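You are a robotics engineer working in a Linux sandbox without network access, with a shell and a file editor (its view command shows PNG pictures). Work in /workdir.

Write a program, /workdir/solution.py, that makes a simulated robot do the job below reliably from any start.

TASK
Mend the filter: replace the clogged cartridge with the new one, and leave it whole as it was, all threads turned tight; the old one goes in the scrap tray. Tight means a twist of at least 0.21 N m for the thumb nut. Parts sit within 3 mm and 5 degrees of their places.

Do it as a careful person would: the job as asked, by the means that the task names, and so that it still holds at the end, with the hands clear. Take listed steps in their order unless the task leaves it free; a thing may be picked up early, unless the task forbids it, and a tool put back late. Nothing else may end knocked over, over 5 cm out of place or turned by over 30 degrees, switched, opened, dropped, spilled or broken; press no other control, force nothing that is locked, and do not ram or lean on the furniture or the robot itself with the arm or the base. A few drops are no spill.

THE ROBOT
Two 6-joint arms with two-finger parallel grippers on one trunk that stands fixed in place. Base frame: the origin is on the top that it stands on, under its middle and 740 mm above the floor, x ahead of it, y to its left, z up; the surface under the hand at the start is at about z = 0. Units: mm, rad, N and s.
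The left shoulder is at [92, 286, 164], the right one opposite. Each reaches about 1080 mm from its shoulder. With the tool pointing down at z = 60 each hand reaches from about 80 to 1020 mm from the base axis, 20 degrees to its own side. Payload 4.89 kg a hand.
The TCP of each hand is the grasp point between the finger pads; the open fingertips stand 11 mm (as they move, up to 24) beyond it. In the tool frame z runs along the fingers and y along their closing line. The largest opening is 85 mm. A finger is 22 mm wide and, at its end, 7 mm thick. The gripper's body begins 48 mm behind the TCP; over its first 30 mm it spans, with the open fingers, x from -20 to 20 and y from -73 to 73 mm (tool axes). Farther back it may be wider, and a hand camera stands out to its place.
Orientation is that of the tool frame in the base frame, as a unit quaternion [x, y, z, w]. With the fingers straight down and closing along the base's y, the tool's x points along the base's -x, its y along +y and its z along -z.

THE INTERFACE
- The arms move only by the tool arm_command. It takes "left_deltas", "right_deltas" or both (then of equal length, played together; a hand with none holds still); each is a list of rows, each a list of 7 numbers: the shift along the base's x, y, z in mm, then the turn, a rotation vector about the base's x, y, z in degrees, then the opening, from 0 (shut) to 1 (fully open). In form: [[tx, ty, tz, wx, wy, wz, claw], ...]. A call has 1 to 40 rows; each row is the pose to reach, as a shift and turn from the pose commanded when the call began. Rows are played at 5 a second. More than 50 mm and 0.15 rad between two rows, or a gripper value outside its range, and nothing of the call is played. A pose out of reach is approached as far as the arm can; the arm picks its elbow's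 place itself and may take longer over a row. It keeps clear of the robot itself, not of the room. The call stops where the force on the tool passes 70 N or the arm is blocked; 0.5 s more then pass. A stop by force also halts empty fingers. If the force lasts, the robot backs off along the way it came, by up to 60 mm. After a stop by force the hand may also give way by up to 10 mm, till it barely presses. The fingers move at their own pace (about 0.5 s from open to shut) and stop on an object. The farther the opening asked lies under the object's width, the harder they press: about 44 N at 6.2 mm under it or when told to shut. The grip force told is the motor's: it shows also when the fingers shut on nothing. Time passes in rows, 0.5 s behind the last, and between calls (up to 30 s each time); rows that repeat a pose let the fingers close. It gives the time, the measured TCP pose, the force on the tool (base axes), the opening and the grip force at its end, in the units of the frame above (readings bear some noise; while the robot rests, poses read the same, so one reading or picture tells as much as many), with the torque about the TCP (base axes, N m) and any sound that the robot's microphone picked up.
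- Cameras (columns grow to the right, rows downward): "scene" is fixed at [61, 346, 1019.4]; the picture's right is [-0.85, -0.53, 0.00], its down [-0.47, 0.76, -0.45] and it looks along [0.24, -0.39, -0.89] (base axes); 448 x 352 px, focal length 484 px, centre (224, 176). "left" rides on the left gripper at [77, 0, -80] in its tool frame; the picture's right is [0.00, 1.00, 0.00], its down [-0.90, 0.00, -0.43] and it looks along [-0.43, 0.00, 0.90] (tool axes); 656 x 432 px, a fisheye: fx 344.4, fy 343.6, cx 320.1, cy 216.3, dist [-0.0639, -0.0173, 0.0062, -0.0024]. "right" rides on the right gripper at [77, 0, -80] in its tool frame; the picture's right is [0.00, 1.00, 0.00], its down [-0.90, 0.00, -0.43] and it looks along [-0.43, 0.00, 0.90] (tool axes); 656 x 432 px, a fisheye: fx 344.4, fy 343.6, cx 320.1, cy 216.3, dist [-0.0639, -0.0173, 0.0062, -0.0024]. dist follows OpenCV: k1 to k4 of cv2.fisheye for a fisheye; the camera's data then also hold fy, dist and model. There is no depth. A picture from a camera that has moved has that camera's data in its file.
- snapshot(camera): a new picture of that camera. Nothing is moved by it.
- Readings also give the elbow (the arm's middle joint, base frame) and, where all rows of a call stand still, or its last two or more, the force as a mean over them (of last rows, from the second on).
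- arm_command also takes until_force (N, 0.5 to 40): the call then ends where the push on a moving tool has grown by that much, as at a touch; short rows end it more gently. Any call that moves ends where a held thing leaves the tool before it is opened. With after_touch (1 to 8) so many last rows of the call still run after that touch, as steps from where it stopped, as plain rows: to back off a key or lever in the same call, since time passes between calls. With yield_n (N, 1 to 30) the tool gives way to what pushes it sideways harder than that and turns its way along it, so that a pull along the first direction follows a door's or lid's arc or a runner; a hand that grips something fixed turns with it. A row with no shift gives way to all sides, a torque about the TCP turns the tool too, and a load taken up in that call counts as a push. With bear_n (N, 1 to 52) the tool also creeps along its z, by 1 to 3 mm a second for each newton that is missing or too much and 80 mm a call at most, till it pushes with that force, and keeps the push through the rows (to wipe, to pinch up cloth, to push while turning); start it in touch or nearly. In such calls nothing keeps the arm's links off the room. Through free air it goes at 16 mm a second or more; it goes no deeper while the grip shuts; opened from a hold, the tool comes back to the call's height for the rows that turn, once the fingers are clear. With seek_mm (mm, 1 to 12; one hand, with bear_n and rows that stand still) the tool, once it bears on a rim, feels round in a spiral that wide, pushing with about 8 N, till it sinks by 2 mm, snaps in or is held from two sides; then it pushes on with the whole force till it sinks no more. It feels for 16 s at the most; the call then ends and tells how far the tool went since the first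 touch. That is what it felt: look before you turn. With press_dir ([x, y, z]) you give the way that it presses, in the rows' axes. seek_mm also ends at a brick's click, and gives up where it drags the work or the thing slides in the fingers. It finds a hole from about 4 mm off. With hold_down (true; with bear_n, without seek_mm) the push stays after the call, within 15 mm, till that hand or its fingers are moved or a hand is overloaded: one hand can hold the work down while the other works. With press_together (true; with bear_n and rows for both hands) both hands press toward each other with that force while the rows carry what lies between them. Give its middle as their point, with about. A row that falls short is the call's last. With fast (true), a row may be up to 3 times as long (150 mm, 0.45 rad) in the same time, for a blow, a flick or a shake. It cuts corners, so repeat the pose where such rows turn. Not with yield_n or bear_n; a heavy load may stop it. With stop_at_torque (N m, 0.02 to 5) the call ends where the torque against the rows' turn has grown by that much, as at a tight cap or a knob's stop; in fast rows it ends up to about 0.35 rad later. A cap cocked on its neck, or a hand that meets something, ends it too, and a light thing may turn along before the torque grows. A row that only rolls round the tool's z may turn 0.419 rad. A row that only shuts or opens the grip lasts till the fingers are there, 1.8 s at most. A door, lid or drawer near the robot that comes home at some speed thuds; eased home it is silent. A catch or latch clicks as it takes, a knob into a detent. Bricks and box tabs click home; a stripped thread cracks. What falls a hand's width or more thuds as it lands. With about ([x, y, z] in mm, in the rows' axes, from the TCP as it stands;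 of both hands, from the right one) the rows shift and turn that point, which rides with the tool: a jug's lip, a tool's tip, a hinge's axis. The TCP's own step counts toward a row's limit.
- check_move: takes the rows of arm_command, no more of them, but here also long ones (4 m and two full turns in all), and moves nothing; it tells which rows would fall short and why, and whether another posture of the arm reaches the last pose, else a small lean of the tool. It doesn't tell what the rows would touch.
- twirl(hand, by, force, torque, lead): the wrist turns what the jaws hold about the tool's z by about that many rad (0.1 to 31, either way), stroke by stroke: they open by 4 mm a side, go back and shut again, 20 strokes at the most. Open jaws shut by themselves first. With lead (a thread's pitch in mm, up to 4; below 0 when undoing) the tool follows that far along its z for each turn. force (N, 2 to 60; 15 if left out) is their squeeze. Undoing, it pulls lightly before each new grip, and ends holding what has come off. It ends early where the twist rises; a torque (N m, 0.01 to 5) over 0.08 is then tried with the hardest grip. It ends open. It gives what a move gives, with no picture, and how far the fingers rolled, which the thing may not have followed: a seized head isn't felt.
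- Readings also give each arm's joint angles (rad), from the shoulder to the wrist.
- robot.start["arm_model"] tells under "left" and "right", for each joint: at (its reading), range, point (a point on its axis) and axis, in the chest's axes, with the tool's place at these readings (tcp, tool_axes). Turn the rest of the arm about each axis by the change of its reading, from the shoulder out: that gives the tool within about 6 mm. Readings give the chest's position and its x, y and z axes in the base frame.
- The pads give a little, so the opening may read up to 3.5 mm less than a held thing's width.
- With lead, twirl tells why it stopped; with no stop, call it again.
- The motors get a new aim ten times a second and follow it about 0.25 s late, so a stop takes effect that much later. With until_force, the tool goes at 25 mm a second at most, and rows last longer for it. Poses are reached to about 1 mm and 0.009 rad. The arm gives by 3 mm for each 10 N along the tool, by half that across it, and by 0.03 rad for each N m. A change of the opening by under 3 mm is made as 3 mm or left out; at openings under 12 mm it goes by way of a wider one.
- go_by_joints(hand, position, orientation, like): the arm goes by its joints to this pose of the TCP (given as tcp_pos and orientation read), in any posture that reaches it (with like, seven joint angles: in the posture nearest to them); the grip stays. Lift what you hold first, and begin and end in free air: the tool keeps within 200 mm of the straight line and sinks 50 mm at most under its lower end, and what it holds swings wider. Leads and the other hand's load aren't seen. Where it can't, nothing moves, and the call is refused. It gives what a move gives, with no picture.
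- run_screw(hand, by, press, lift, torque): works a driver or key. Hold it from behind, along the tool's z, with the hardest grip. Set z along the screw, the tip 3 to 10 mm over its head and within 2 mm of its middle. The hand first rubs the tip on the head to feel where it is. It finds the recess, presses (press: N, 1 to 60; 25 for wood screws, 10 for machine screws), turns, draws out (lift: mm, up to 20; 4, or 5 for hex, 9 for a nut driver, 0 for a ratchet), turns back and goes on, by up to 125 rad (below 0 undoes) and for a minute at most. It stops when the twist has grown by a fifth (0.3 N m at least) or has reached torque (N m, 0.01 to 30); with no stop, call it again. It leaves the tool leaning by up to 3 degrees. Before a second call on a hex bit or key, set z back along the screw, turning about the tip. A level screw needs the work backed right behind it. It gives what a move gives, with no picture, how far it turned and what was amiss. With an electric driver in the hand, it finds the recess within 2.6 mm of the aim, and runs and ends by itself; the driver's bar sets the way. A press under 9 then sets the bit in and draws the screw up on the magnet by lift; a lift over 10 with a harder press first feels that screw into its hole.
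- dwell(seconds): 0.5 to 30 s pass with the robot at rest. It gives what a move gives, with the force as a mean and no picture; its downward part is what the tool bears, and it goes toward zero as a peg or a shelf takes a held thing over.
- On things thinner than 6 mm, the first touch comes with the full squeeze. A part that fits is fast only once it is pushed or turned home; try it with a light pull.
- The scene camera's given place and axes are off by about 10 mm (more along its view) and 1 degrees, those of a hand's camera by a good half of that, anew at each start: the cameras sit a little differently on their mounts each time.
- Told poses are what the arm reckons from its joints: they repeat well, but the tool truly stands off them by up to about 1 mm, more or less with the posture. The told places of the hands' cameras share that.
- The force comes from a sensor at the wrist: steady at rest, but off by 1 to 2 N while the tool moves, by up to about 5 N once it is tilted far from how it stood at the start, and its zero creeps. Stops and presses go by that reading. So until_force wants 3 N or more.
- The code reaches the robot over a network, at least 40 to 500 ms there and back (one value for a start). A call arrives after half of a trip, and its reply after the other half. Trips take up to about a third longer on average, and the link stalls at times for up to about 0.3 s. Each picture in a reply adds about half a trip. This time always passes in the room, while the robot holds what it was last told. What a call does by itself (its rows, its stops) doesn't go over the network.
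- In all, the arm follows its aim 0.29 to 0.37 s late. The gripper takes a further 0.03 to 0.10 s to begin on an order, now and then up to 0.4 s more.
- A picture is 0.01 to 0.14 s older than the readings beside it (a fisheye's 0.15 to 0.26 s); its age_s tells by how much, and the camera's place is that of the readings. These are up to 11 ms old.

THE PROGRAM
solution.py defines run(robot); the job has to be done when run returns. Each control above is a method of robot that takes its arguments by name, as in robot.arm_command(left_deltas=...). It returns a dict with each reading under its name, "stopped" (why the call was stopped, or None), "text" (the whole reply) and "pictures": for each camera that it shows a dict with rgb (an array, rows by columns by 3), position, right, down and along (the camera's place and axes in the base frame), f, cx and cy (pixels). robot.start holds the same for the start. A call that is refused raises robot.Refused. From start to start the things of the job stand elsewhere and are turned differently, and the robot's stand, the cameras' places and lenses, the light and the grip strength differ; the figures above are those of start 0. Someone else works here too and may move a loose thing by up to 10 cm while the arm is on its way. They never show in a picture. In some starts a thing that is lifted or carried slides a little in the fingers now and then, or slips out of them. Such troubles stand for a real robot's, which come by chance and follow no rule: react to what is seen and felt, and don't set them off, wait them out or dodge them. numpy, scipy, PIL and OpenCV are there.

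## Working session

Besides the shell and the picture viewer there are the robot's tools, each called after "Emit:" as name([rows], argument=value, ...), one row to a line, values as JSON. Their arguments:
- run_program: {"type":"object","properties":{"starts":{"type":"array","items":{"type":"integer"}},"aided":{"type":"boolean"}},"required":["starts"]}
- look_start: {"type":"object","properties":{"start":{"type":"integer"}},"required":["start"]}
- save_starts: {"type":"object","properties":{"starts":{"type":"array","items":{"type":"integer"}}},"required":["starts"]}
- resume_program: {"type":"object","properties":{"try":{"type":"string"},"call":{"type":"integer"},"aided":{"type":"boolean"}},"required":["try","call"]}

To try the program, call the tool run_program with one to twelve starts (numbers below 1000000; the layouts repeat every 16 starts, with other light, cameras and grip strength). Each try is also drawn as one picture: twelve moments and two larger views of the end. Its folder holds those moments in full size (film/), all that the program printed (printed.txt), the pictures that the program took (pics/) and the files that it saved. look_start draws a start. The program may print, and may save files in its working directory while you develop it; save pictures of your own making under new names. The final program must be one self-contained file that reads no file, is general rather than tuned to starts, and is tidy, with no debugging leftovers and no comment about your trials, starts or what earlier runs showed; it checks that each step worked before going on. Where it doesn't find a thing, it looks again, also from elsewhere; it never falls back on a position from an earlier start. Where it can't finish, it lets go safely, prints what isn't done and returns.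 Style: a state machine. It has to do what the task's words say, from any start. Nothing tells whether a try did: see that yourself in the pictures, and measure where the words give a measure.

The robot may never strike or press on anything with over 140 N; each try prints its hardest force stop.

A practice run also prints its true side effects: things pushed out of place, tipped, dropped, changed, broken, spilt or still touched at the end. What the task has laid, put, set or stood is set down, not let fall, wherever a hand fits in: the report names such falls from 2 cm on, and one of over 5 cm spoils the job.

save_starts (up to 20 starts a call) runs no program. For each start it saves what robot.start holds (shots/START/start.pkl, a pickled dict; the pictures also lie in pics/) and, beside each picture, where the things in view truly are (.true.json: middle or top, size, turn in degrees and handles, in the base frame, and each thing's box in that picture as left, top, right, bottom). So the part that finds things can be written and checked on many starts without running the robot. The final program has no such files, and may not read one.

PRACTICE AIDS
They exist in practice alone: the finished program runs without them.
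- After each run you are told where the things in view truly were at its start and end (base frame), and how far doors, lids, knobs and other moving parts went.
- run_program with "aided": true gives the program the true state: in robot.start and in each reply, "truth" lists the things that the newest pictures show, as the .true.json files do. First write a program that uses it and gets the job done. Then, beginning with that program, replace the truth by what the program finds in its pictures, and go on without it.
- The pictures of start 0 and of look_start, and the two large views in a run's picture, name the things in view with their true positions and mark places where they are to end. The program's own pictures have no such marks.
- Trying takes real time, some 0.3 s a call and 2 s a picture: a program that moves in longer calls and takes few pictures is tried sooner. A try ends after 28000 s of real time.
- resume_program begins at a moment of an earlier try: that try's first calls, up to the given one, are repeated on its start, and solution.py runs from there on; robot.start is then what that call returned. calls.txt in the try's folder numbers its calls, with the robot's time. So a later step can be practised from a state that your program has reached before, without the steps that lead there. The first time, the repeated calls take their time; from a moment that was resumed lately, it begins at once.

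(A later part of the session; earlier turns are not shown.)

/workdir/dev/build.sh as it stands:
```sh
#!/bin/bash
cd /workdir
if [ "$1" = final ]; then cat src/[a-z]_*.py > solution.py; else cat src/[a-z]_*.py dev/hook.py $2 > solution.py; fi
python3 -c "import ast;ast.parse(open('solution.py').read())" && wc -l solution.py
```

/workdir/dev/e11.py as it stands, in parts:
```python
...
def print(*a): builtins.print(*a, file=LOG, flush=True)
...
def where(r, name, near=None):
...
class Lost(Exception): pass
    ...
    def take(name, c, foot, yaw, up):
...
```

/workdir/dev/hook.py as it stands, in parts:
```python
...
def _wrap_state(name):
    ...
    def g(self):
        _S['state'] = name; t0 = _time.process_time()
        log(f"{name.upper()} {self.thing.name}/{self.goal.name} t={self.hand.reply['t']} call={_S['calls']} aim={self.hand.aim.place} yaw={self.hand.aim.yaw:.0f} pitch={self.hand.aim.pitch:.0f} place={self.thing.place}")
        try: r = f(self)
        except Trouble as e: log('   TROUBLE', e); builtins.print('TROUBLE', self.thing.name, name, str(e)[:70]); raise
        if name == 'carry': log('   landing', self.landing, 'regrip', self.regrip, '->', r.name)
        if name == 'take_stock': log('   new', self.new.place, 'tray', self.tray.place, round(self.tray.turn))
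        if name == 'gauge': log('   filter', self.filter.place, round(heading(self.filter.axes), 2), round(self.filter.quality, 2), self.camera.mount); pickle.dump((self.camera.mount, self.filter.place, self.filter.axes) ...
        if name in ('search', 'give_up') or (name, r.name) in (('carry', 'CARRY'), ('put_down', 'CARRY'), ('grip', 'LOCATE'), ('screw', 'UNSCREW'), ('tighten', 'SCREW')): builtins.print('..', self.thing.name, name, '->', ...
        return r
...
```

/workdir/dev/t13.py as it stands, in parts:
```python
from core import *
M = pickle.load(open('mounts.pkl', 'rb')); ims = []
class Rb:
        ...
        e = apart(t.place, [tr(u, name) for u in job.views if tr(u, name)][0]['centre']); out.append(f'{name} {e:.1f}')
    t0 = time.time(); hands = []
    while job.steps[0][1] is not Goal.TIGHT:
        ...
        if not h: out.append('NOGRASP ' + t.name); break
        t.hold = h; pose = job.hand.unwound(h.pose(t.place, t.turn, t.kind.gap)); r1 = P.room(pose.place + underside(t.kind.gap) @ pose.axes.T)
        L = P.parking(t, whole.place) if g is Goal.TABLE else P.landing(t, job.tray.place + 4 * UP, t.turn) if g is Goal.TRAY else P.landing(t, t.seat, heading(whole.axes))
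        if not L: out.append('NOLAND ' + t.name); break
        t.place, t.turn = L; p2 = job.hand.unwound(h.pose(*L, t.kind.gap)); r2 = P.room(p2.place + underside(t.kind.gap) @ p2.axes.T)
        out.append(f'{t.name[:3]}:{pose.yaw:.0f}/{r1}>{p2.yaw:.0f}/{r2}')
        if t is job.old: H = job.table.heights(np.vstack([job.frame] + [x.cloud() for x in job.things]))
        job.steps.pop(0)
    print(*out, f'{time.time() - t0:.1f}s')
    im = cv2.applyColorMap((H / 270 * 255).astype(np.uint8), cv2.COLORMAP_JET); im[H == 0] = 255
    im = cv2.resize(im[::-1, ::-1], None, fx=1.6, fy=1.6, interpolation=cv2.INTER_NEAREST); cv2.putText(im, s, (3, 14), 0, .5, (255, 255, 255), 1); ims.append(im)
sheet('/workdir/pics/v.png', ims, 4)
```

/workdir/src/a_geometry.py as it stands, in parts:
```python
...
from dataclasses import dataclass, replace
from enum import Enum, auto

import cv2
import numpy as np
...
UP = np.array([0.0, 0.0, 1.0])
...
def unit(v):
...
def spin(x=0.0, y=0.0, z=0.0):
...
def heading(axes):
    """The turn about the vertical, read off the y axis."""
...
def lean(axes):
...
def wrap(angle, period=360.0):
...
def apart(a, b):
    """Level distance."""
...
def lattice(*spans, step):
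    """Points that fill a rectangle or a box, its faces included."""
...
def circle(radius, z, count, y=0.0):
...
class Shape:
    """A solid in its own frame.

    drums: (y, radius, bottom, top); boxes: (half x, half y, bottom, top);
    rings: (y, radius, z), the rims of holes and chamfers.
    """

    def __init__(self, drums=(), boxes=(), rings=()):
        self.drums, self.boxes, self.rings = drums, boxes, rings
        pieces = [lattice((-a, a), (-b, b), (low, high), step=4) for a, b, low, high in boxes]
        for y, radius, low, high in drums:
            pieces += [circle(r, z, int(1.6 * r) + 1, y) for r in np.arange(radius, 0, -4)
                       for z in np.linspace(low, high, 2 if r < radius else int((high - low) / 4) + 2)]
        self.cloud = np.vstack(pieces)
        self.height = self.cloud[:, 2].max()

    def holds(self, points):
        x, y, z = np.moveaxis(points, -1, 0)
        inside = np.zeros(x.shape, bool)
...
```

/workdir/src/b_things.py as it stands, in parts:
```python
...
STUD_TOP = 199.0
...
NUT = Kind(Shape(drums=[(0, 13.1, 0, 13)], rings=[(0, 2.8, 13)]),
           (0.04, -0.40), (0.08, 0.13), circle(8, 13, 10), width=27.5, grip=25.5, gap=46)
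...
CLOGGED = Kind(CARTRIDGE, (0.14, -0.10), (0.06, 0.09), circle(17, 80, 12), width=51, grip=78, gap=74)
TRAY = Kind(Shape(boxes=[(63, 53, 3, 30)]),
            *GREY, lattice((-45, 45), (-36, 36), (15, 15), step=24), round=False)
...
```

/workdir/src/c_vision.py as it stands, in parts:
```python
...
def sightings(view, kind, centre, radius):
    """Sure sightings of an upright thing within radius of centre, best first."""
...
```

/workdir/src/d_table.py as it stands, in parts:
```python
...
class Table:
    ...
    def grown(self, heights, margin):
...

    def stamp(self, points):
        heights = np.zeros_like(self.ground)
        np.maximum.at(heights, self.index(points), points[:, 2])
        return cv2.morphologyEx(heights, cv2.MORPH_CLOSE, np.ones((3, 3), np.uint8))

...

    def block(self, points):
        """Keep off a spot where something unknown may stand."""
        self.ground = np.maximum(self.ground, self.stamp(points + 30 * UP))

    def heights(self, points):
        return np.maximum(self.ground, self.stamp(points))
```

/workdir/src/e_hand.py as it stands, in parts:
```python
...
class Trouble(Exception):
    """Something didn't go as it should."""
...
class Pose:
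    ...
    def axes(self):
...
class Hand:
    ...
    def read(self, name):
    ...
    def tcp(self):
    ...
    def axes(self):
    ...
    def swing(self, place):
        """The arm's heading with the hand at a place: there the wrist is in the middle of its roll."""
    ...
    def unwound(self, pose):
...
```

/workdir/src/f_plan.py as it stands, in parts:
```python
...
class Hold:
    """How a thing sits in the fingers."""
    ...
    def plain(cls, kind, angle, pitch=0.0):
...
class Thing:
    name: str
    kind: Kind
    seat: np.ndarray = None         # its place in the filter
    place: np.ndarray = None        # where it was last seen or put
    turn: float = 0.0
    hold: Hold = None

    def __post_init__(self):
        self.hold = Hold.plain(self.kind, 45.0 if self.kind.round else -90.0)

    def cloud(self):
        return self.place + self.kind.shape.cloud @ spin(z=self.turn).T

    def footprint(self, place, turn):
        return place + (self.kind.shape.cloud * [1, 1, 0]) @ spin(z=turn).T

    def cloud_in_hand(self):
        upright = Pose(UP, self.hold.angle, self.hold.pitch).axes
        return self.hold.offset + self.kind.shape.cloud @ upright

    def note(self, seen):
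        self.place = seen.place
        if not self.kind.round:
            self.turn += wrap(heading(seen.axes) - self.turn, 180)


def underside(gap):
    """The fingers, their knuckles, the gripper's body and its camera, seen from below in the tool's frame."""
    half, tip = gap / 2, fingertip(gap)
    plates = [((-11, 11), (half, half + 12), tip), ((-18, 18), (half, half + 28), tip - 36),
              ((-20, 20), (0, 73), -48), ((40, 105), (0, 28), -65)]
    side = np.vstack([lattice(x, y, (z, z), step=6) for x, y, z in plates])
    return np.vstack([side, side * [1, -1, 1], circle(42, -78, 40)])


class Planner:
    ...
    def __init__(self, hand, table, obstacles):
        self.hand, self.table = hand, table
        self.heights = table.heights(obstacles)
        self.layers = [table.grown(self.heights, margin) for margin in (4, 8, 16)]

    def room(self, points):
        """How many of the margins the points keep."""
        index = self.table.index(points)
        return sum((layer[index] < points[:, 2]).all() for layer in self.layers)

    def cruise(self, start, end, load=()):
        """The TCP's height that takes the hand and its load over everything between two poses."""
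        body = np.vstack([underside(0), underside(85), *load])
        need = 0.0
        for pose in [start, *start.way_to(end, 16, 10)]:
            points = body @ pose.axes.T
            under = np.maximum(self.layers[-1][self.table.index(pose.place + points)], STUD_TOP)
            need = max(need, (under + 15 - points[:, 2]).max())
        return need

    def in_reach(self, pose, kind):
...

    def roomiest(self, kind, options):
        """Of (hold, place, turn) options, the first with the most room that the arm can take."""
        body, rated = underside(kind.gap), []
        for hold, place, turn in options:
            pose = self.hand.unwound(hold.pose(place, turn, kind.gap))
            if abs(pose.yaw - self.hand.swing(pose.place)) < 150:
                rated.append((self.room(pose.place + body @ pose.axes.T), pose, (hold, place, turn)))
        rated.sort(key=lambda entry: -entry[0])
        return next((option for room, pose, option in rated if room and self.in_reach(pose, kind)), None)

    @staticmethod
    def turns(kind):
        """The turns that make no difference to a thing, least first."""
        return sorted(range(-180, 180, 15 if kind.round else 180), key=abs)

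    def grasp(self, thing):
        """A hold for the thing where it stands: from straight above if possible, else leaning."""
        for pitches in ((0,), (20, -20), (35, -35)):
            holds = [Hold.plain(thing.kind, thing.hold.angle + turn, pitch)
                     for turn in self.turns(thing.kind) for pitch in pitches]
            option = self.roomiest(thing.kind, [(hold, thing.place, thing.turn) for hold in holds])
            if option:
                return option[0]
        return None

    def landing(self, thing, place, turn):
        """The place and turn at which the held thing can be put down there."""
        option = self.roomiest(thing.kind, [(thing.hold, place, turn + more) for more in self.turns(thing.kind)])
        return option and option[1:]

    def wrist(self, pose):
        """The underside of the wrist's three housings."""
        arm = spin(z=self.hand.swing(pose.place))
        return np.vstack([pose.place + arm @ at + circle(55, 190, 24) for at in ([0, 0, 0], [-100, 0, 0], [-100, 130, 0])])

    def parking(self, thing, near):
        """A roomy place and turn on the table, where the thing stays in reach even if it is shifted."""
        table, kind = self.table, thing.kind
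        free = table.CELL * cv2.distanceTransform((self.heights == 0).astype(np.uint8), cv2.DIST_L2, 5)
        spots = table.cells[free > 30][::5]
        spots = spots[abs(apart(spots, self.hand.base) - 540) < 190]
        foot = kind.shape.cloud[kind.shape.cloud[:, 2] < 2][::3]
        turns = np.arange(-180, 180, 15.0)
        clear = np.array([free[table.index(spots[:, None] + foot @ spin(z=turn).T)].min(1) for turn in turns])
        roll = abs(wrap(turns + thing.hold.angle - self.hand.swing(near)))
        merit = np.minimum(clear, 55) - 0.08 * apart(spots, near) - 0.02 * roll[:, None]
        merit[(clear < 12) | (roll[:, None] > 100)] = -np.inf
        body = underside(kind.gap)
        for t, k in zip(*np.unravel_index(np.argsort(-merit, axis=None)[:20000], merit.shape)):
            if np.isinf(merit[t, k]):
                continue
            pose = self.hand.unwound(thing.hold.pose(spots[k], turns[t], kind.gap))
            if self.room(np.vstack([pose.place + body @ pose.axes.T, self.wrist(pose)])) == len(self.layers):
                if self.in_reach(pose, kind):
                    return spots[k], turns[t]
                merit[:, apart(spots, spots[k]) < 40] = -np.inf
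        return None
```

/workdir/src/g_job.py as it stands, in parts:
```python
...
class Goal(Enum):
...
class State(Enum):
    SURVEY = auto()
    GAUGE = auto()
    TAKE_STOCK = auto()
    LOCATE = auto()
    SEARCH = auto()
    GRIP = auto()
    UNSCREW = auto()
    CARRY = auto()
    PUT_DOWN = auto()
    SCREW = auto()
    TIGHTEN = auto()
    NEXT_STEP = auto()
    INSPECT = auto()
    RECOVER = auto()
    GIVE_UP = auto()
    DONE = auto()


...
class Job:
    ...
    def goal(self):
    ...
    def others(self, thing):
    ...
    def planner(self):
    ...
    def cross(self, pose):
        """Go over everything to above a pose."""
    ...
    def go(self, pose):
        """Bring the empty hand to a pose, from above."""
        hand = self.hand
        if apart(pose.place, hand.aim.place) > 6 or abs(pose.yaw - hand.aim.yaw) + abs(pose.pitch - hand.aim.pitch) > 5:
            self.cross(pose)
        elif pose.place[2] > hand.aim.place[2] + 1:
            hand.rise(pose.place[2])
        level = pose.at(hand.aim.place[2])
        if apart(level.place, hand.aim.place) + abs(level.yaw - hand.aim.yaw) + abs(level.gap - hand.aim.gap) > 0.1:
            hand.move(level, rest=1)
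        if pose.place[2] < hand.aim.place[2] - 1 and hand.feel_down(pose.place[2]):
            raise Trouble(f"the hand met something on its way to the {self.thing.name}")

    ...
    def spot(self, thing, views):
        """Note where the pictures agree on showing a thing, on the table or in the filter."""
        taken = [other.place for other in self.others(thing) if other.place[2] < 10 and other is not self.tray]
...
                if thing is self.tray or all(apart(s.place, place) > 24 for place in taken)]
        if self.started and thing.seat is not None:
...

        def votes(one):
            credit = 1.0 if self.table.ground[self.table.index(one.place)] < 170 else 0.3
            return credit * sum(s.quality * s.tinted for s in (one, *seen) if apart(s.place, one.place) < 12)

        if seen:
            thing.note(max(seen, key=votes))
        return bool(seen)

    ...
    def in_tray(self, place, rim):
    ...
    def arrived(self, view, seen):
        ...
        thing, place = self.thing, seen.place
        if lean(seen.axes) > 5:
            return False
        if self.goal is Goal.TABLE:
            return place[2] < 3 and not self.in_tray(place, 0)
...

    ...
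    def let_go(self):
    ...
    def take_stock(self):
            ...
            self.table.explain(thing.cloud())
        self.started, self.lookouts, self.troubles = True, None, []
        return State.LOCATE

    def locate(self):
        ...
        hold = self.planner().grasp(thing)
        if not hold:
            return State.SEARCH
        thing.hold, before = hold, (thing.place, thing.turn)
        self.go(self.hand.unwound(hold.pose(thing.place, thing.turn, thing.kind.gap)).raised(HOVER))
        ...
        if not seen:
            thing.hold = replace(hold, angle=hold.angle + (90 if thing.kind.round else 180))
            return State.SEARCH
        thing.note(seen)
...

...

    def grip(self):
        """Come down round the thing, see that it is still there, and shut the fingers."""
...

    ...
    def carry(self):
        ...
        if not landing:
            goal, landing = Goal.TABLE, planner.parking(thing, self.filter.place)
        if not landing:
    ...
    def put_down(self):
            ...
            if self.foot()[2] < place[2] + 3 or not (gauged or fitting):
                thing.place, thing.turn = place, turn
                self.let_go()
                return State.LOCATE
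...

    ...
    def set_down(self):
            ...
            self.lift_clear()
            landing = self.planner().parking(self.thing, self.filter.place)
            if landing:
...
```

View /workdir/pics/v.png

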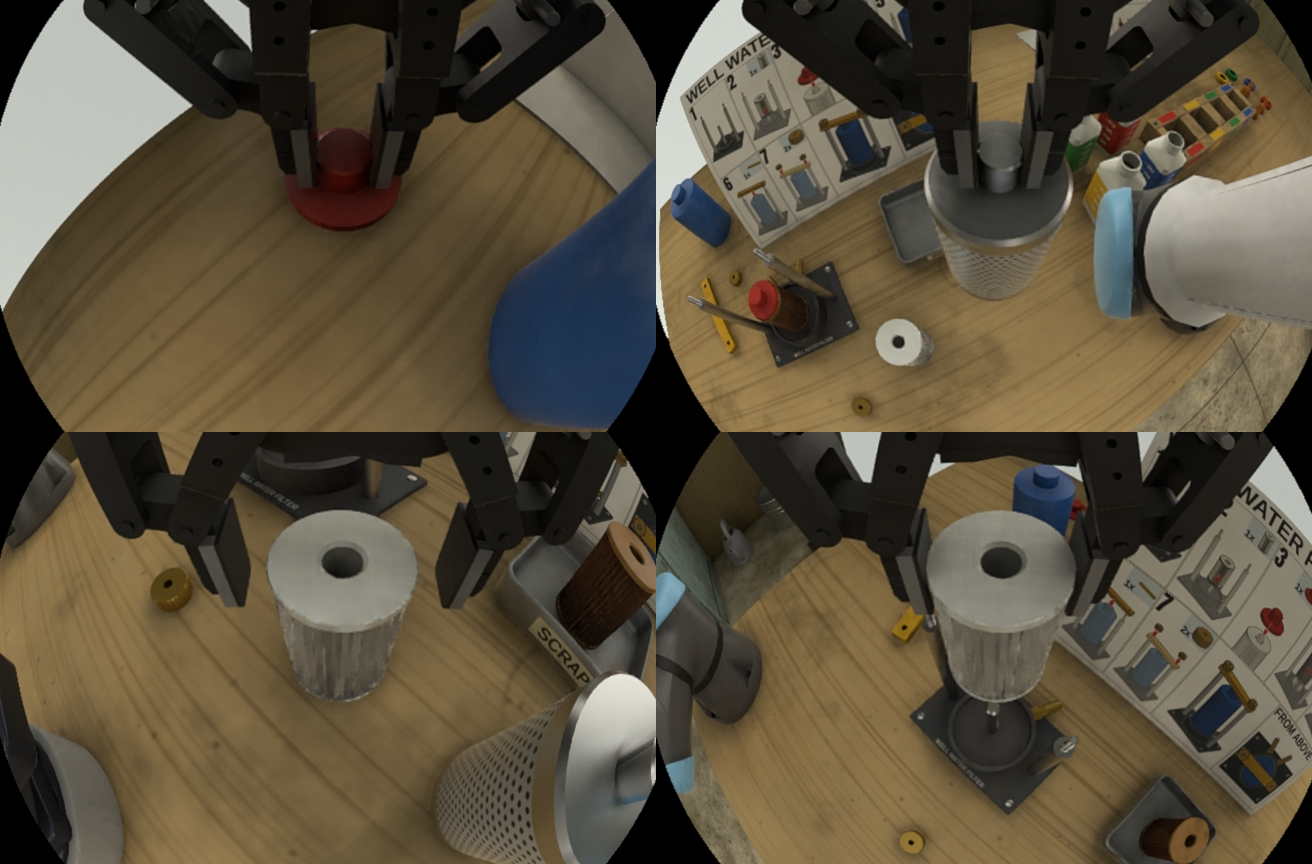

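```bash
cd /workdir && cp -r src src_v1 && cat > dev/ed.py <<'E'
def sub(f, a, b, n=1):
    f = '/workdir/src/' + f; s = open(f).read(); assert s.count(a) >= 1, (f, a)
    if n == 1: assert s.count(a) == 1, (f, a, s.count(a))
    open(f, 'w').write(s.replace(a, b))
def between(f, a, b, new):
    f = '/workdir/src/' + f; s = open(f).read(); i = s.index(a); j = s.index(b, i) if b else len(s)
    open(f, 'w').write(s[:i] + new + s[j:])
E
cd dev && python3 - <<'E'
from ed import *
sub('a_geometry.py', '''    rings: (y, radius, z), the rims of holes and chamfers.
    """

    def __init__(self, drums=(), boxes=(), rings=()):
        self.drums, self.boxes, self.rings = drums, boxes, rings
        pieces = [lattice((-a, a), (-b, b), (low, high), step=4) for a, b, low, high in boxes]
''', '''    rings: (y, radius, z), the rims of holes and chamfers; wall: the thickness of boxes that are open on top.
    """

    def __init__(self, drums=(), boxes=(), rings=(), wall=np.inf):
        self.drums, self.boxes, self.rings = drums, boxes, rings
        pieces = []
        for a, b, low, high in boxes:
            box = lattice((-a, a), (-b, b), (low, high), step=4)
            pieces.append(box[(abs(box[:, :2]) > (a - wall, b - wall)).any(1) | (box[:, 2] == low)])
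''')
sub('a_geometry.py', '''        self.height = self.cloud[:, 2].max()
''', '')
sub('b_things.py', 'boxes=[(63, 53, 3, 30)])', 'boxes=[(63, 53, 3, 30)], wall=6)')
sub('f_plan.py', '''    hold: Hold = None

    def __post_init__(self):
        self.hold = Hold.plain(self.kind, 45.0 if self.kind.round else -90.0)
''', '''    hold: Hold = None
    barred: tuple = ()              # holds that have failed where it is now
    in_the_way: bool = False

    def __post_init__(self):
        self.hold = Hold.plain(self.kind, 45.0 if self.kind.round else -90.0)

    def bar_hold(self):
        self.barred += (self.hold,)

    def allows(self, hold):
        return all(abs(wrap(hold.angle - bad.angle)) + 3 * abs(hold.pitch - bad.pitch) > 50 for bad in self.barred)

    def move_to(self, place, turn):
        if self.place is not None and np.linalg.norm(place - self.place) > 10:
            self.barred, self.in_the_way = (), False
        self.place, self.turn = place, turn
''')
sub('f_plan.py', '''        self.place = seen.place
        if not self.kind.round:
            self.turn += wrap(heading(seen.axes) - self.turn, 180)
''', '''        self.move_to(seen.place, self.turn + (0 if self.kind.round else wrap(heading(seen.axes) - self.turn, 180)))
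''')
sub('f_plan.py', '''side * [1, -1, 1], circle(42, -78, 40)])''', '''side * [1, -1, 1], *(circle(43, z, 40) for z in range(-78, -200, -20))])''')
between('f_plan.py', '    def room(self, points):', '    def cruise(', '''    def room(self, pose):
        """How many of the margins the hand and the three housings of the wrist keep."""
        knuckle = pose.place - 242 * pose.axes[:, 2]
        side = spin(z=self.hand.swing(knuckle))[:, 1]
        back = 100 * unit(np.cross(side, pose.axes[:, 2]))
        wrist = [at + circle(50, -52, 24) for at in (knuckle, knuckle + back, knuckle + back + 127 * side)]
        points = np.vstack([pose.place + underside(pose.gap) @ pose.axes.T, *wrist])
        index = self.table.index(points)
        return sum((layer[index] < points[:, 2]).all() for layer in self.layers)

''')
sub('f_plan.py', 'def underside(gap):', '@cache\ndef underside(gap):')
sub('a_geometry.py', 'from enum import Enum, auto\n', 'from enum import Enum, auto\nfrom functools import cache\n')
sub('f_plan.py', '''        self.layers = [table.grown(self.heights, margin) for margin in (4, 8, 16)]
''', '''        tall = self.heights * (self.heights > 34)       # lower things can be felt for
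        self.layers = [table.grown(tall, 4), *(table.grown(self.heights, margin) for margin in (4, 8, 16))]
''')
between('f_plan.py', '    def roomiest(', '    @staticmethod', '''    def roomiest(self, kind, options):
        """Of (hold, place, turn) options, the first with the most room that the arm can take; leaning counts against."""
        rated = []
        for hold, place, turn in options:
            pose = self.hand.unwound(hold.pose(place, turn, kind.gap))
            room = self.room(pose)
            if room and abs(pose.yaw - self.hand.swing(pose.place)) < 150:
                rated.append((abs(pose.pitch) / 14 - room, pose, (hold, place, turn)))
        rated.sort(key=lambda entry: entry[0])
        return next((option for _, pose, option in rated[:24] if self.in_reach(pose, kind)), None)

''')
between('f_plan.py', '    def grasp(', '    def landing(', '''    def grasp(self, thing):
        """A hold for the thing where it stands."""
        holds = [Hold.plain(thing.kind, thing.hold.angle + turn, pitch)
                 for turn in self.turns(thing.kind) for pitch in (0, -10, 10, -20, 20, -35, 35)]
        option = self.roomiest(thing.kind, [(hold, thing.place, thing.turn) for hold in holds if thing.allows(hold)])
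        return option and option[0]

''')
between('f_plan.py', '    def wrist(', None, '''    def parking(self, thing, near):
        """A roomy place and turn on the table, well within reach, with little to fall on along the way from near."""
        table, kind, base = self.table, thing.kind, self.hand.base
        free = table.CELL * cv2.distanceTransform((self.heights == 0).astype(np.uint8), cv2.DIST_L2, 5)
        spots = table.cells[free > 30][::5]
        spots = spots[(abs(apart(spots, base) - 540) < 190) & (apart(spots, base * [1, -1, 1]) > 380)]
        way = near + (spots - near)[:, None] * np.linspace(0, 1, 40)[:, None]
        cost = apart(spots, near) * (0.08 + 0.2 * (free[table.index(way)] < 25).mean(1))
        foot = kind.shape.cloud[kind.shape.cloud[:, 2] < 2][::3]
        turns = np.arange(-180, 180, 15.0)
        clear = np.array([free[table.index(spots[:, None] + foot @ spin(z=turn).T)].min(1) for turn in turns])
        roll = abs(wrap(turns + thing.hold.angle - self.hand.swing(near)))[:, None]
        merit = np.where((clear > 12) & (roll < 100), np.minimum(clear, 55) - cost - 0.02 * roll, -np.inf)
        for t, k in zip(*np.unravel_index(np.argsort(-merit, axis=None)[:20000], merit.shape)):
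            if np.isinf(merit[t, k]):
                continue
            pose = self.hand.unwound(thing.hold.pose(spots[k], turns[t], kind.gap))
            if self.room(pose) == len(self.layers):
                if self.in_reach(pose, kind):
                    return spots[k], turns[t]
                merit[:, apart(spots, spots[k]) < 40] = -np.inf
        return None


''')
sub('d_table.py', '''    def block(self, points):
        """Keep off a spot where something unknown may stand."""
        self.ground = np.maximum(self.ground, self.stamp(points + 30 * UP))
''', '''    def block(self, points):
        """Keep off a spot where something unknown may stand."""
        self.ground = np.maximum(self.ground, self.stamp(points + 30 * UP))

    def fence(self, centre, radius):
        self.ground[apart(self.cells, centre) < radius] = self.TALL
''')
sub('g_job.py', '''        self.started, self.lookouts, self.troubles = True, None, []
''', '''        self.table.fence(self.idle_hand.base, 235)
        self.started, self.lookouts, self.troubles = True, None, []
''')
sub('g_job.py', 'planner.parking(thing, self.filter.place)', 'planner.parking(thing, thing.seat)')
sub('g_job.py', 'self.planner().parking(self.thing, self.filter.place)', 'self.planner().parking(self.thing, self.thing.seat)')
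sub('g_job.py', '''        taken = [other.place for other in self.others(thing) if other.place[2] < 10 and other is not self.tray]
        seen = [s for view in views for s in sightings(view, thing.kind, view.tcp * [1, 1, 0], 330)
                if thing is self.tray or all(apart(s.place, place) > 24 for place in taken)]
        if self.started and thing.seat is not None:
            seen += [s for view in views for s in sightings(view, thing.kind, thing.seat, 6)]
''', '''        seen = [s for view in views for s in sightings(view, thing.kind, view.tcp * [1, 1, 0], 330)]
        if self.started and thing is not self.tray:
            seen += [s for view in views for s in sightings(view, thing.kind, thing.seat, 70 if thing.kind is NUT else 30)]
            taken = [other.place for other in self.others(thing) if other.place[2] < 10 or other.kind is NUT]
            seen = [s for s in seen if self.in_tray(s.place, 0) or all(np.linalg.norm(s.place - p) > 24 for p in taken)]
''')
sub('g_job.py', '''        if not hold:
            return State.SEARCH
''', '''        if not hold:
            return State.MAKE_ROOM
''')
sub('g_job.py', '''            thing.hold = replace(hold, angle=hold.angle + (90 if thing.kind.round else 180))
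''', '''            thing.bar_hold()
''')
sub('g_job.py', '''    SEARCH = auto()
''', '''    SEARCH = auto()
    MAKE_ROOM = auto()
''')
sub('g_job.py', '''    def grip(self):''', '''    def make_room(self):
        """No hold is to be had: first set aside what stands next to the thing, else look at it afresh."""
        thing = self.thing
        loose = [other for other in self.others(thing) if other.place[2] < 10 and other is not self.tray
                 and not other.in_the_way and apart(other.cloud(), thing.place).min() < 80]
        thing.barred = ()
        if not loose:
            return State.SEARCH
        nearest = min(loose, key=lambda other: apart(other.cloud(), thing.place).min())
        nearest.in_the_way = True
        self.steps.insert(0, (nearest, Goal.TABLE))
        return State.LOCATE

    def grip(self):''')
sub('g_job.py', '''        if lean(seen.axes) > 5:
''', '''        if lean(seen.axes) > 5 or thing.in_the_way:
''')
sub('g_job.py', '''                thing.place, thing.turn = place, turn
                self.let_go()''', '''                thing.move_to(place, turn)
                self.let_go()''')
sub('g_job.py', '''            raise Trouble(f"the hand met something on its way to the {self.thing.name}")''', '''            self.thing.bar_hold()
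            raise Trouble(f"the hand met something on its way to the {self.thing.name}")''')
E
python3 - <<'E'
s = open('/workdir/dev/t13.py').read()
s = s.replace("r1 = P.room(pose.place + underside(t.kind.gap) @ pose.axes.T)", "r1 = P.room(pose)").replace("r2 = P.room(p2.place + underside(t.kind.gap) @ p2.axes.T)", "r2 = P.room(p2)").replace("P.parking(t, whole.place)", "P.parking(t, t.seat)")
s = s.replace("{pose.yaw:.0f}/{r1}>{p2.yaw:.0f}/{r2}", "{r1}{r2}{pose.pitch or \"\"}")
s = s.replace("        job.steps.pop(0)", """        if g is not Goal.TRAY and t.place[2] < 1 or t is job.old:
            u = t if t is not job.old else job.new; keep = u.place, job.steps; job.steps = [(u, g)]; PP = job.planner(); free = 4 * cv2.distanceTransform((PP.heights == 0).astype(np.uint8), cv2.DIST_L2, 5)
            for _ in range(6):
                a = np.random.rand() * 6.3; u.place = keep[0] + np.random.uniform(60, 100) * np.array([np.cos(a), np.sin(a), 0])
                if free[job.table.index(u.cloud())].min() < 4: continue
                hh = PP.grasp(u); STAT.append((u.name, hh and (abs(hh.pitch), int(PP.room(hh.pose(u.place, u.turn, u.kind.gap))))))
            u.place, job.steps = keep
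        job.steps.pop(0)""")
s = s.replace("ims = []", "ims = []; STAT = []") + "import collections; print(collections.Counter(x[1] for x in STAT)); print(collections.Counter(x[0] for x in STAT if not x[1]))\n"
open('/workdir/dev/t13.py', 'w').write(s)
E
python3 t13.py
```

```text
012_start1 7.8s new cart 2.0 tray 0.7 lef:34 rig:34 yok:44 bel:44 scr:44 end:44 clo:24 new:42 end:44 scr:44 bel:44 yok:44 rig:43 lef:43 2.3s
012_start2 9.2s new cart 1.5 tray 1.3 lef:34 rig:34 yok:44 bel:44 scr:44 end:44 clo:34 new:43 end:44 scr:44 bel:44 yok:44 rig:43 lef:43 2.1s
012_start3 7.9s new cart 1.0 tray 1.6 lef:34 rig:34 yok:44 bel:44 scr:44 end:44 clo:34 new:43 end:44 scr:44 bel:44 yok:44 rig:43 lef:43 1.8s
012_start4 6.9s new cart 0.3 tray 1.7 lef:34 rig:34 yok:44 bel:44 scr:44 end:44 clo:34 new:43 end:44 scr:44 bel:44 yok:44 rig:43 lef:43 1.5s
012_start5 7.3s new cart 0.6 tray 1.1 lef:34 rig:34 yok:44 bel:44 scr:44 end:44 clo:24 new:42 end:44 scr:44 bel:44 yok:44 rig:43 lef:43 2.4s
012_start6 7.1s new cart 0.6 tray 9.3 lef:34 rig:34 yok:44 bel:44 scr:44 end:44 clo:34 new:43 end:44 scr:44 bel:44 yok:44 rig:43 lef:43 1.8s
013_start6 6.4s new cart 0.8 tray 1.3 lef:34 rig:34 yok:44 bel:44 scr:44 end:44 clo:34 new:43 end:44 scr:44 bel:44 yok:44 rig:43 lef:43 1.4s
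013_start7 7.1s new cart 0.5 tray 11.2 lef:34 rig:34 yok:44 bel:44 scr:44 end:44 clo:34 new:43 end:44 scr:44 bel:44 yok:44 rig:43 lef:43 2.0s
013_start8 7.1s new cart 0.6 tray 2.6 lef:34 rig:34 yok:44 bel:44 scr:44 end:44 clo:34 new:43 end:44 scr:44 bel:44 yok:44 rig:43 lef:43 1.7s
013_start9 6.7s new cart 1.2 tray 1.7 lef:34 rig:34 yok:44 bel:44 scr:44 end:44 clo:34 new:43 end:44 scr:44 bel:44 yok:44 rig:43 lef:43 1.8s
013_start10 6.3s new cart 1.0 tray 2.0 lef:34 rig:34 yok:44 bel:44 scr:44 end:44 clo:34 new:43 end:44 scr:44 bel:44 yok:44 rig:43 lef:43 2.1s
013_start11 6.4s new cart 0.3 tray 1.2 lef:34 rig:34 yok:44 bel:44 scr:44 end:44 clo:34 NOLAND new cartridge 1.5s
013_start12 7.1s new cart 0.7 tray 1.4 lef:34 rig:34 yok:44 bel:44 scr:44 end:44 clo:34 NOLAND new cartridge 1.5s
013_start13 6.5s new cart 0.4 tray 1.7 lef:34 rig:34 yok:44 bel:44 scr:44 end:44 clo:34 new:43 end:44 scr:44 bel:44 yok:44 rig:43 lef:43 2.0s
013_start14 6.3s new cart 0.3 tray 1.1 lef:34 rig:34 yok:44 bel:44 scr:44 end:44 clo:34 NOLAND new cartridge 1.8s
013_start15 6.9s new cart 0.7 tray 11.2 lef:34 rig:34 yok:44 bel:44 scr:44 end:44 clo:34 new:43 end:44 scr:44 bel:44 yok:44 rig:43 lef:43 1.9s
Counter({(0, 4): 224, (10, 4): 71, None: 36, (10, 3): 12, (0, 3): 12, (20, 4): 12, (20, 3): 8, (10, 2): 7, (0, 1): 6, (0, 2): 5, (20, 2): 2, (10, 1): 1})
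Counter({'yoke': 23, 'right thumb nut': 10, 'left thumb nut': 2, 'end cap': 1})
```

```bash
cd /workdir/dev && python3 - <<'E'
from ed import *
sub('f_plan.py', 'rated.append((abs(pose.pitch) / 14 - room, pose, (hold, place, turn)))', 'rated.append(((room == 1, abs(pose.pitch), -room), pose, (hold, place, turn)))')
sub('f_plan.py', 'the first with the most room that the arm can take; leaning counts against."""', 'the most upright and roomy one that the arm can take."""')
s = open('t13.py').read()
s = s.replace("            u.place, job.steps = keep", "                if not hh: BAD.append(u.place)\n            u.place, job.steps = keep").replace("    t0 = time.time(); hands = []", "    t0 = time.time(); BAD = []")
s = s.replace("im[H == 0] = 255\n", "im[H == 0] = 255\n    for b in BAD: cv2.circle(im, tuple(int(i) for i in job.table.index(b)[::-1]), 2, (255, 0, 255), -1)\n").replace("print(*out, f'{time.time() - t0:.1f}s')", "print(s, ' '.join(o for o in out if 'NO' in o), end='; ')")
open('t13.py', 'w').write(s)
E
python3 t13.py
```

```text
012_start1 ; 012_start2 ; 012_start3 ; 012_start4 ; 012_start5 ; 012_start6 ; 013_start6 ; 013_start7 ; 013_start8 ; 013_start9 ; 013_start10 ; 013_start11 NOLAND new cartridge; 013_start12 ; 013_start13 ; 013_start14 NOLAND new cartridge; 013_start15 ; Counter({(0, 4): 202, (0, 3): 46, None: 36, (10, 4): 25, (10, 3): 22, (0, 2): 21, (10, 2): 8, (20, 3): 7, (0, 1): 5, (20, 2): 5, (20, 4): 3, (10, 1): 1, (35, 2): 1})
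Counter({'yoke': 22, 'right thumb nut': 6, 'left thumb nut': 5, 'new cartridge': 3})
```

View /workdir/pics/v.png

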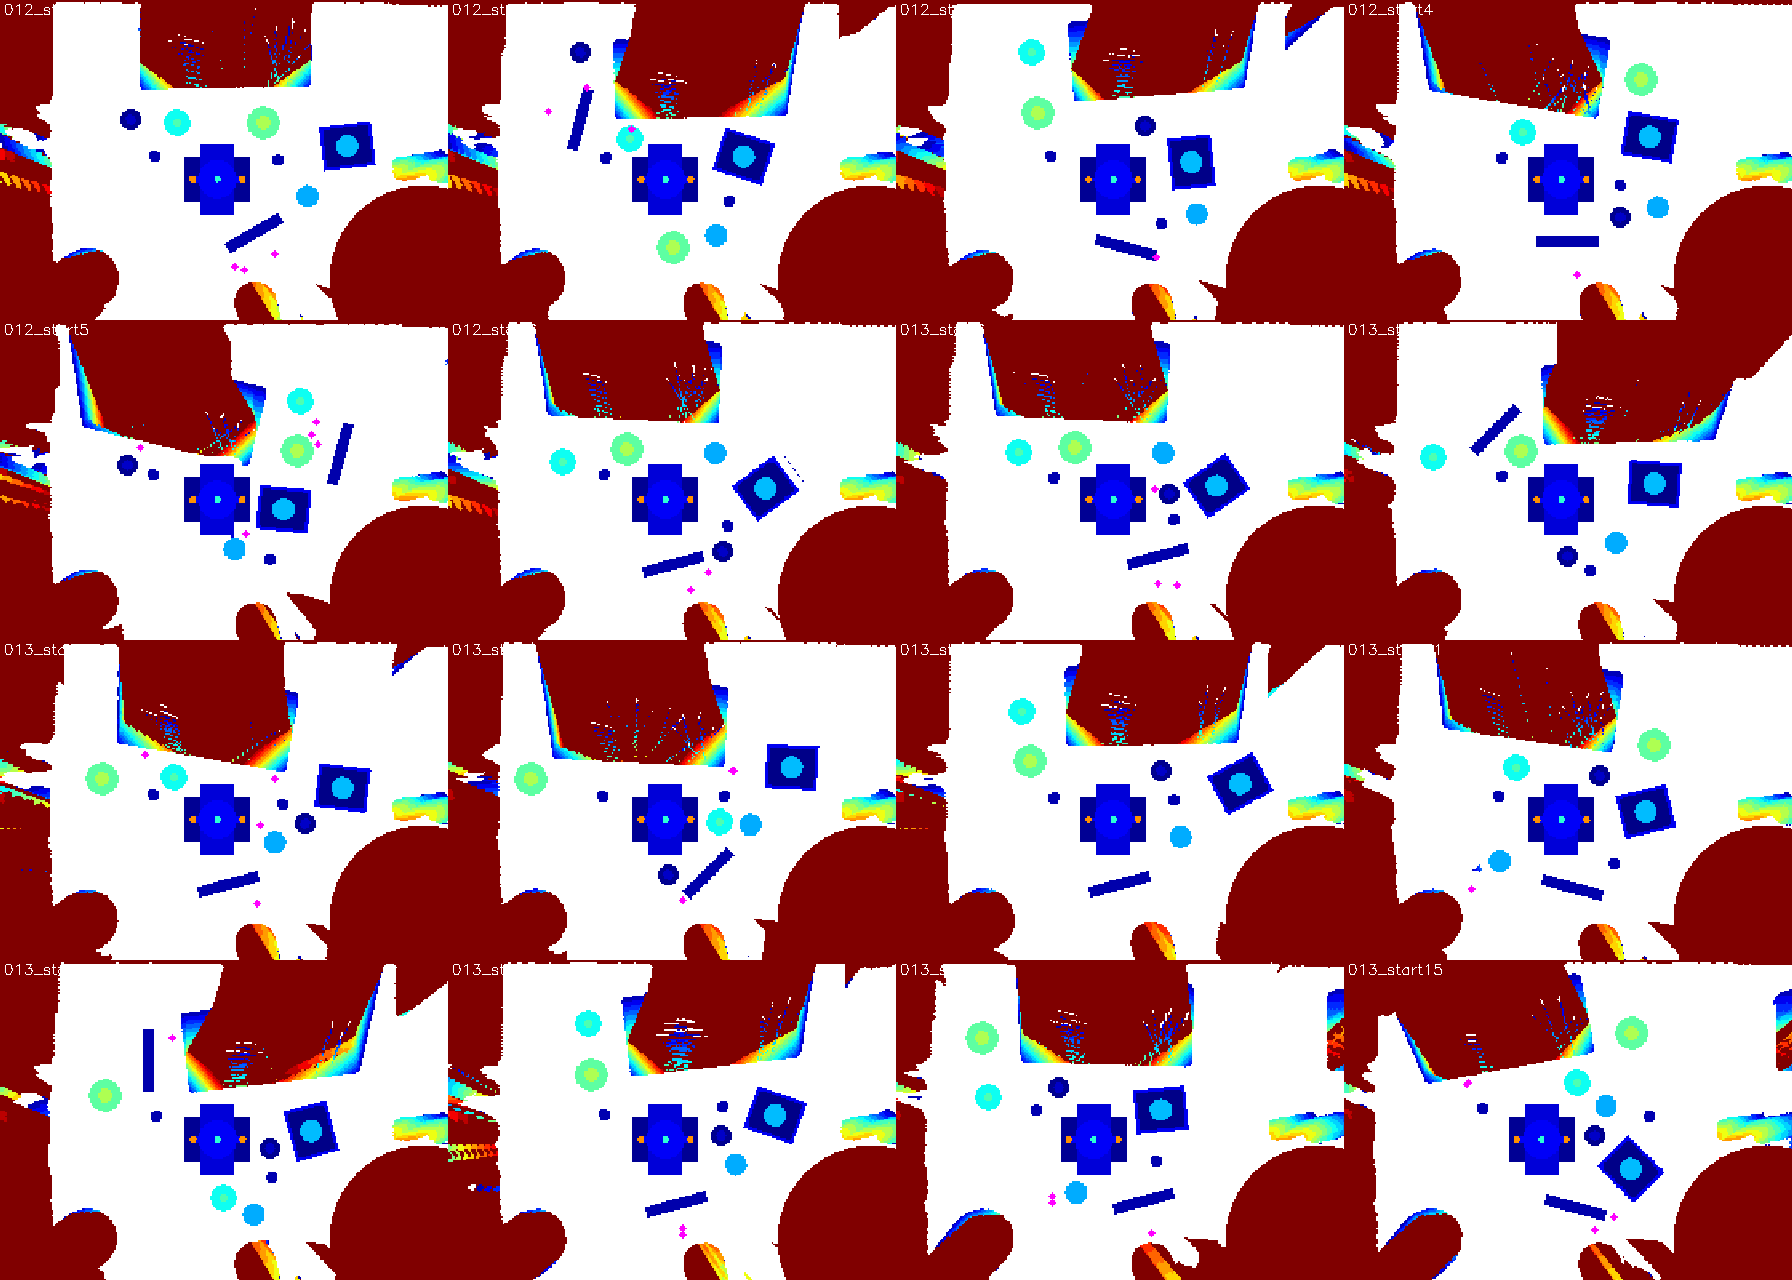

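```bash
cd /workdir/dev && python3 - <<'E'
from ed import *
sub('f_plan.py', '''        wrist = [at + circle(50, -52, 24) for at in (knuckle, knuckle + back, knuckle + back + 127 * side)]
        points = np.vstack([pose.place + underside(pose.gap) @ pose.axes.T, *wrist])
''', '''        wrist = np.vstack([knuckle + at + circle(50, -52, 24) for at in (0, back, back + 127 * side)])
        wrist = wrist[wrist[:, 0] > 170]        # nearer by, the robot keeps clear of itself
        points = np.vstack([pose.place + underside(pose.gap) @ pose.axes.T, wrist])
''')
sub('f_plan.py', '''        free = table.CELL * cv2.distanceTransform((self.heights == 0).astype(np.uint8), cv2.DIST_L2, 5)
        spots = table.cells[free > 30][::5]
        spots = spots[(abs(apart(spots, base) - 540) < 190) & (apart(spots, base * [1, -1, 1]) > 380)]
        way = near + (spots - near)[:, None] * np.linspace(0, 1, 40)[:, None]
        cost = apart(spots, near) * (0.08 + 0.2 * (free[table.index(way)] < 25).mean(1))
''', '''        free, open_air = (table.distance_to(self.heights > z) for z in (0, STUD_TOP))
        spots = table.cells[free > 30][::5]
        spots = spots[abs(apart(spots, self.hand.base) - 540) < 190]
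        way = near + (spots - near)[:, None] * np.linspace(0, 1, 40)[:, None]
        cost = apart(spots, near) * (0.08 + 0.2 * (free[table.index(way)] < 25).mean(1))
        cost -= 0.3 * np.minimum(open_air[table.index(spots)], 160)
''')
sub('f_plan.py', 'table, kind, base = self.table, thing.kind, self.hand.base', 'table, kind = self.table, thing.kind')
sub('d_table.py', '''    def stamp(self''', '''    def distance_to(self, cells):
        return self.CELL * cv2.distanceTransform((~cells).astype(np.uint8), cv2.DIST_L2, 5)

    def stamp(self''')
E
python3 t13.py
```

```text
012_start1 ; 012_start2 ; 012_start3 ; 012_start4 ; 012_start5 ; 012_start6 ; 013_start6 ; 013_start7 ; 013_start8 ; 013_start9 ; 013_start10 ; 013_start11 ; 013_start12 ; 013_start13 ; 013_start14 ; 013_start15 ; Counter({(0, 4): 224, None: 45, (0, 3): 44, (0, 2): 21, (10, 4): 16, (10, 3): 14, (10, 2): 13, (20, 2): 6, (20, 3): 5, (0, 1): 5, (10, 1): 3, (35, 2): 2, (20, 1): 2, (20, 4): 1})
Counter({'yoke': 30, 'right thumb nut': 8, 'left thumb nut': 4, 'new cartridge': 2, 'end cap': 1})
```

View /workdir/pics/v.png

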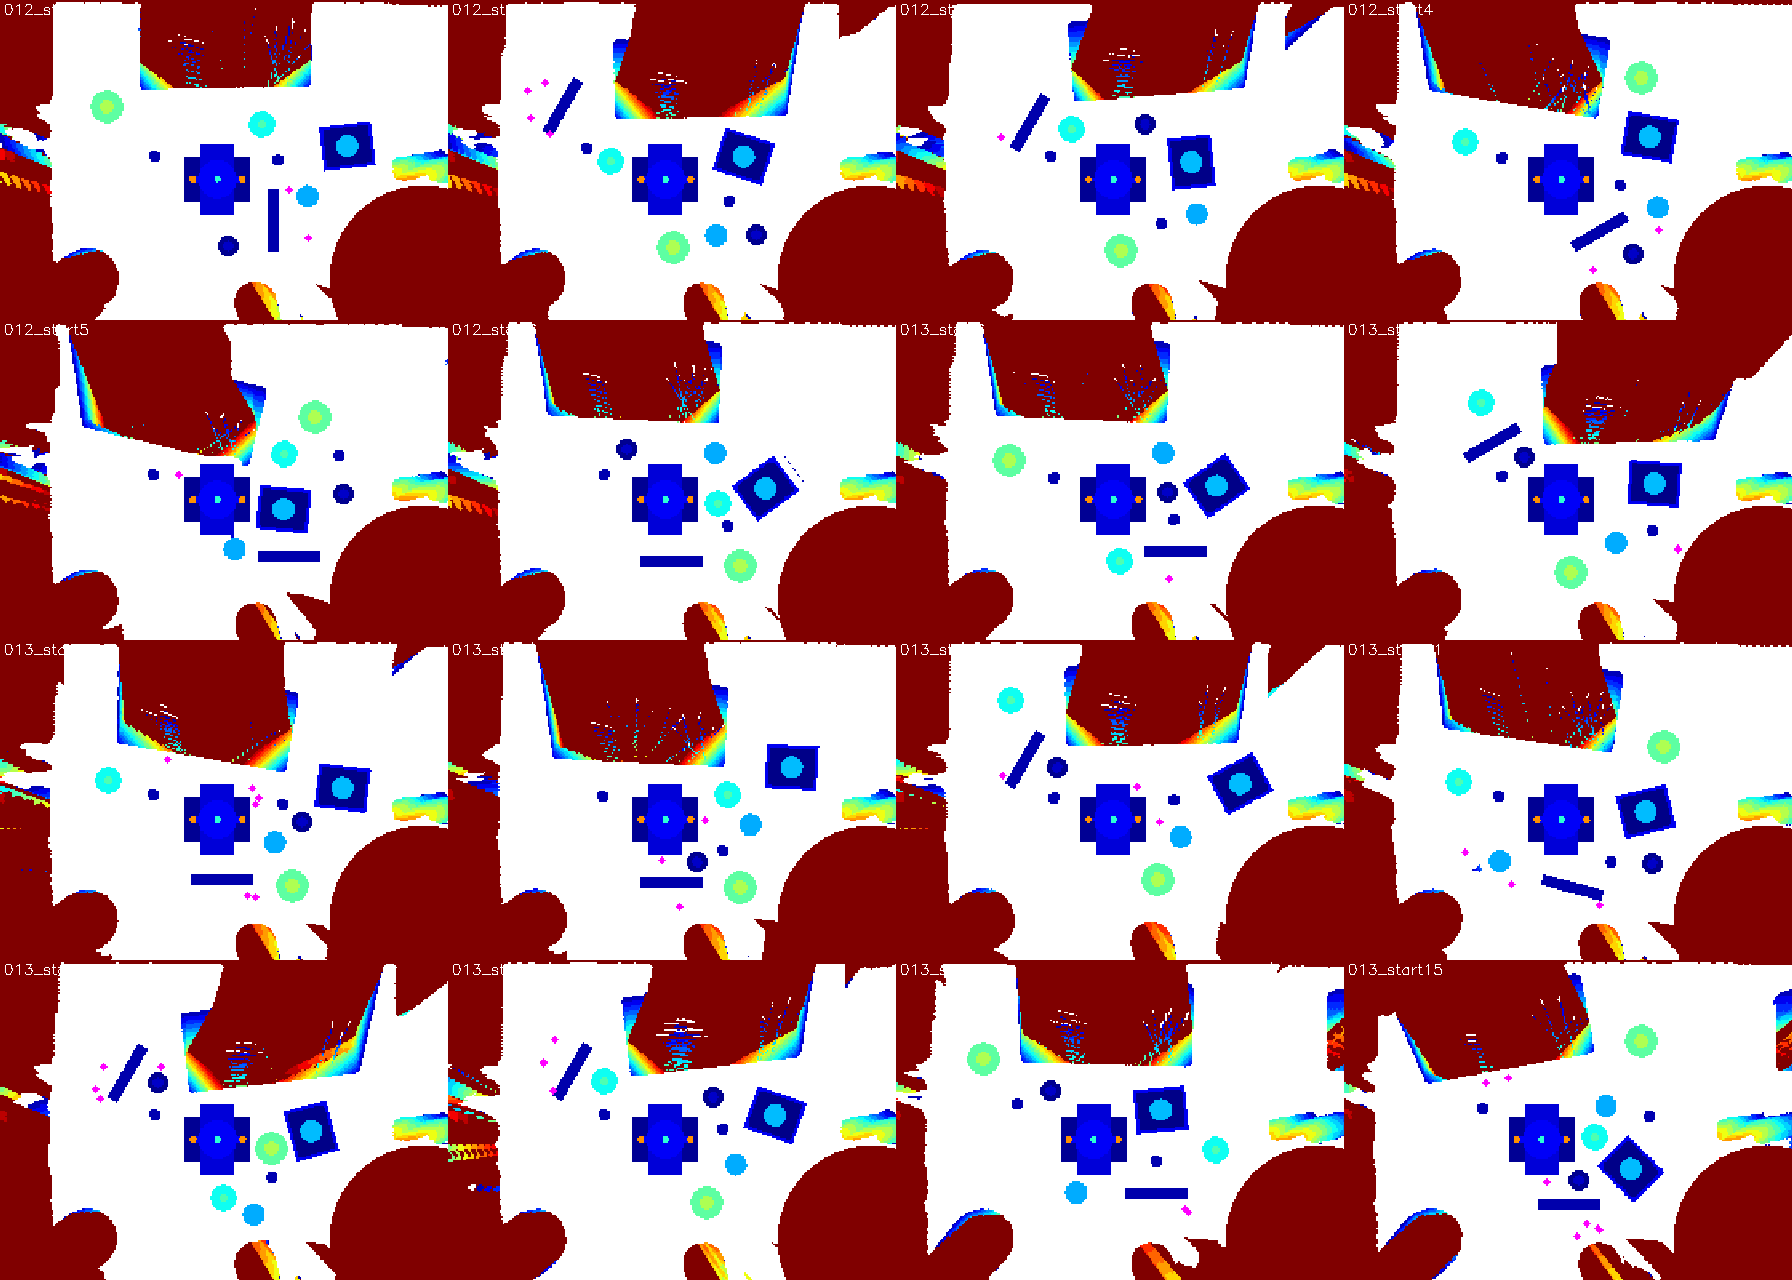

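```bash
cd /workdir/dev && python3 - <<'E'
from ed import *
sub('f_plan.py', '''        tall = self.heights * (self.heights > 34)       # lower things can be felt for
        self.layers = [table.grown(tall, 4), *(table.grown(self.heights, margin) for margin in (4, 8, 16))]
''', '''        last_resort = np.minimum(self.heights, STUD_TOP + 6) * (self.heights > 34)     # low things can be felt for
        self.layers = [table.grown(last_resort, 4), *(table.grown(self.heights, margin) for margin in (4, 8, 16))]
''')
sub('f_plan.py', '''        cost -= 0.3 * np.minimum(open_air[table.index(spots)], 160)
''', '''        cost -= 0.25 * np.minimum(open_air[table.index(spots)], 160)
''')
sub('f_plan.py', 'np.minimum(clear, 55) - cost', '1.5 * np.minimum(clear, 60) - cost')
E
python3 t13.py; cd ..; dev/build.sh dev
```

```text
012_start1 ; 012_start2 ; 012_start3 ; 012_start4 ; 012_start5 ; 012_start6 ; 013_start6 ; 013_start7 ; 013_start8 ; 013_start9 ; 013_start10 ; 013_start11 ; 013_start12 ; 013_start13 ; 013_start14 ; 013_start15 ; Counter({(0, 4): 253, (0, 3): 39, (10, 3): 24, None: 24, (0, 2): 17, (10, 4): 12, (20, 3): 10, (10, 2): 10, (0, 1): 7, (20, 2): 6, (20, 4): 5, (10, 1): 1, (20, 1): 1})
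Counter({'yoke': 16, 'new cartridge': 5, 'right thumb nut': 2, 'end cap': 1})
1313 solution.py
```

```bash
cd /workdir && python3 - <<'E'
s = open('dev/hook.py').read()
s = s.replace("builtins.print('TROUBLE', self.thing.name, name, str(e)[:70])", "builtins.print('T', self.thing.name, self.goal.name, name, 'SLIP' if 'left the' in str(e) else str(e)[:50], self.hand.tcp.round())")
s = s.replace("if name in ('search', 'give_up') or", "if name in ('make_room',) or")
open('dev/hook.py', 'w').write(s)
E
dev/build.sh dev
```

```text
1313 solution.py
```

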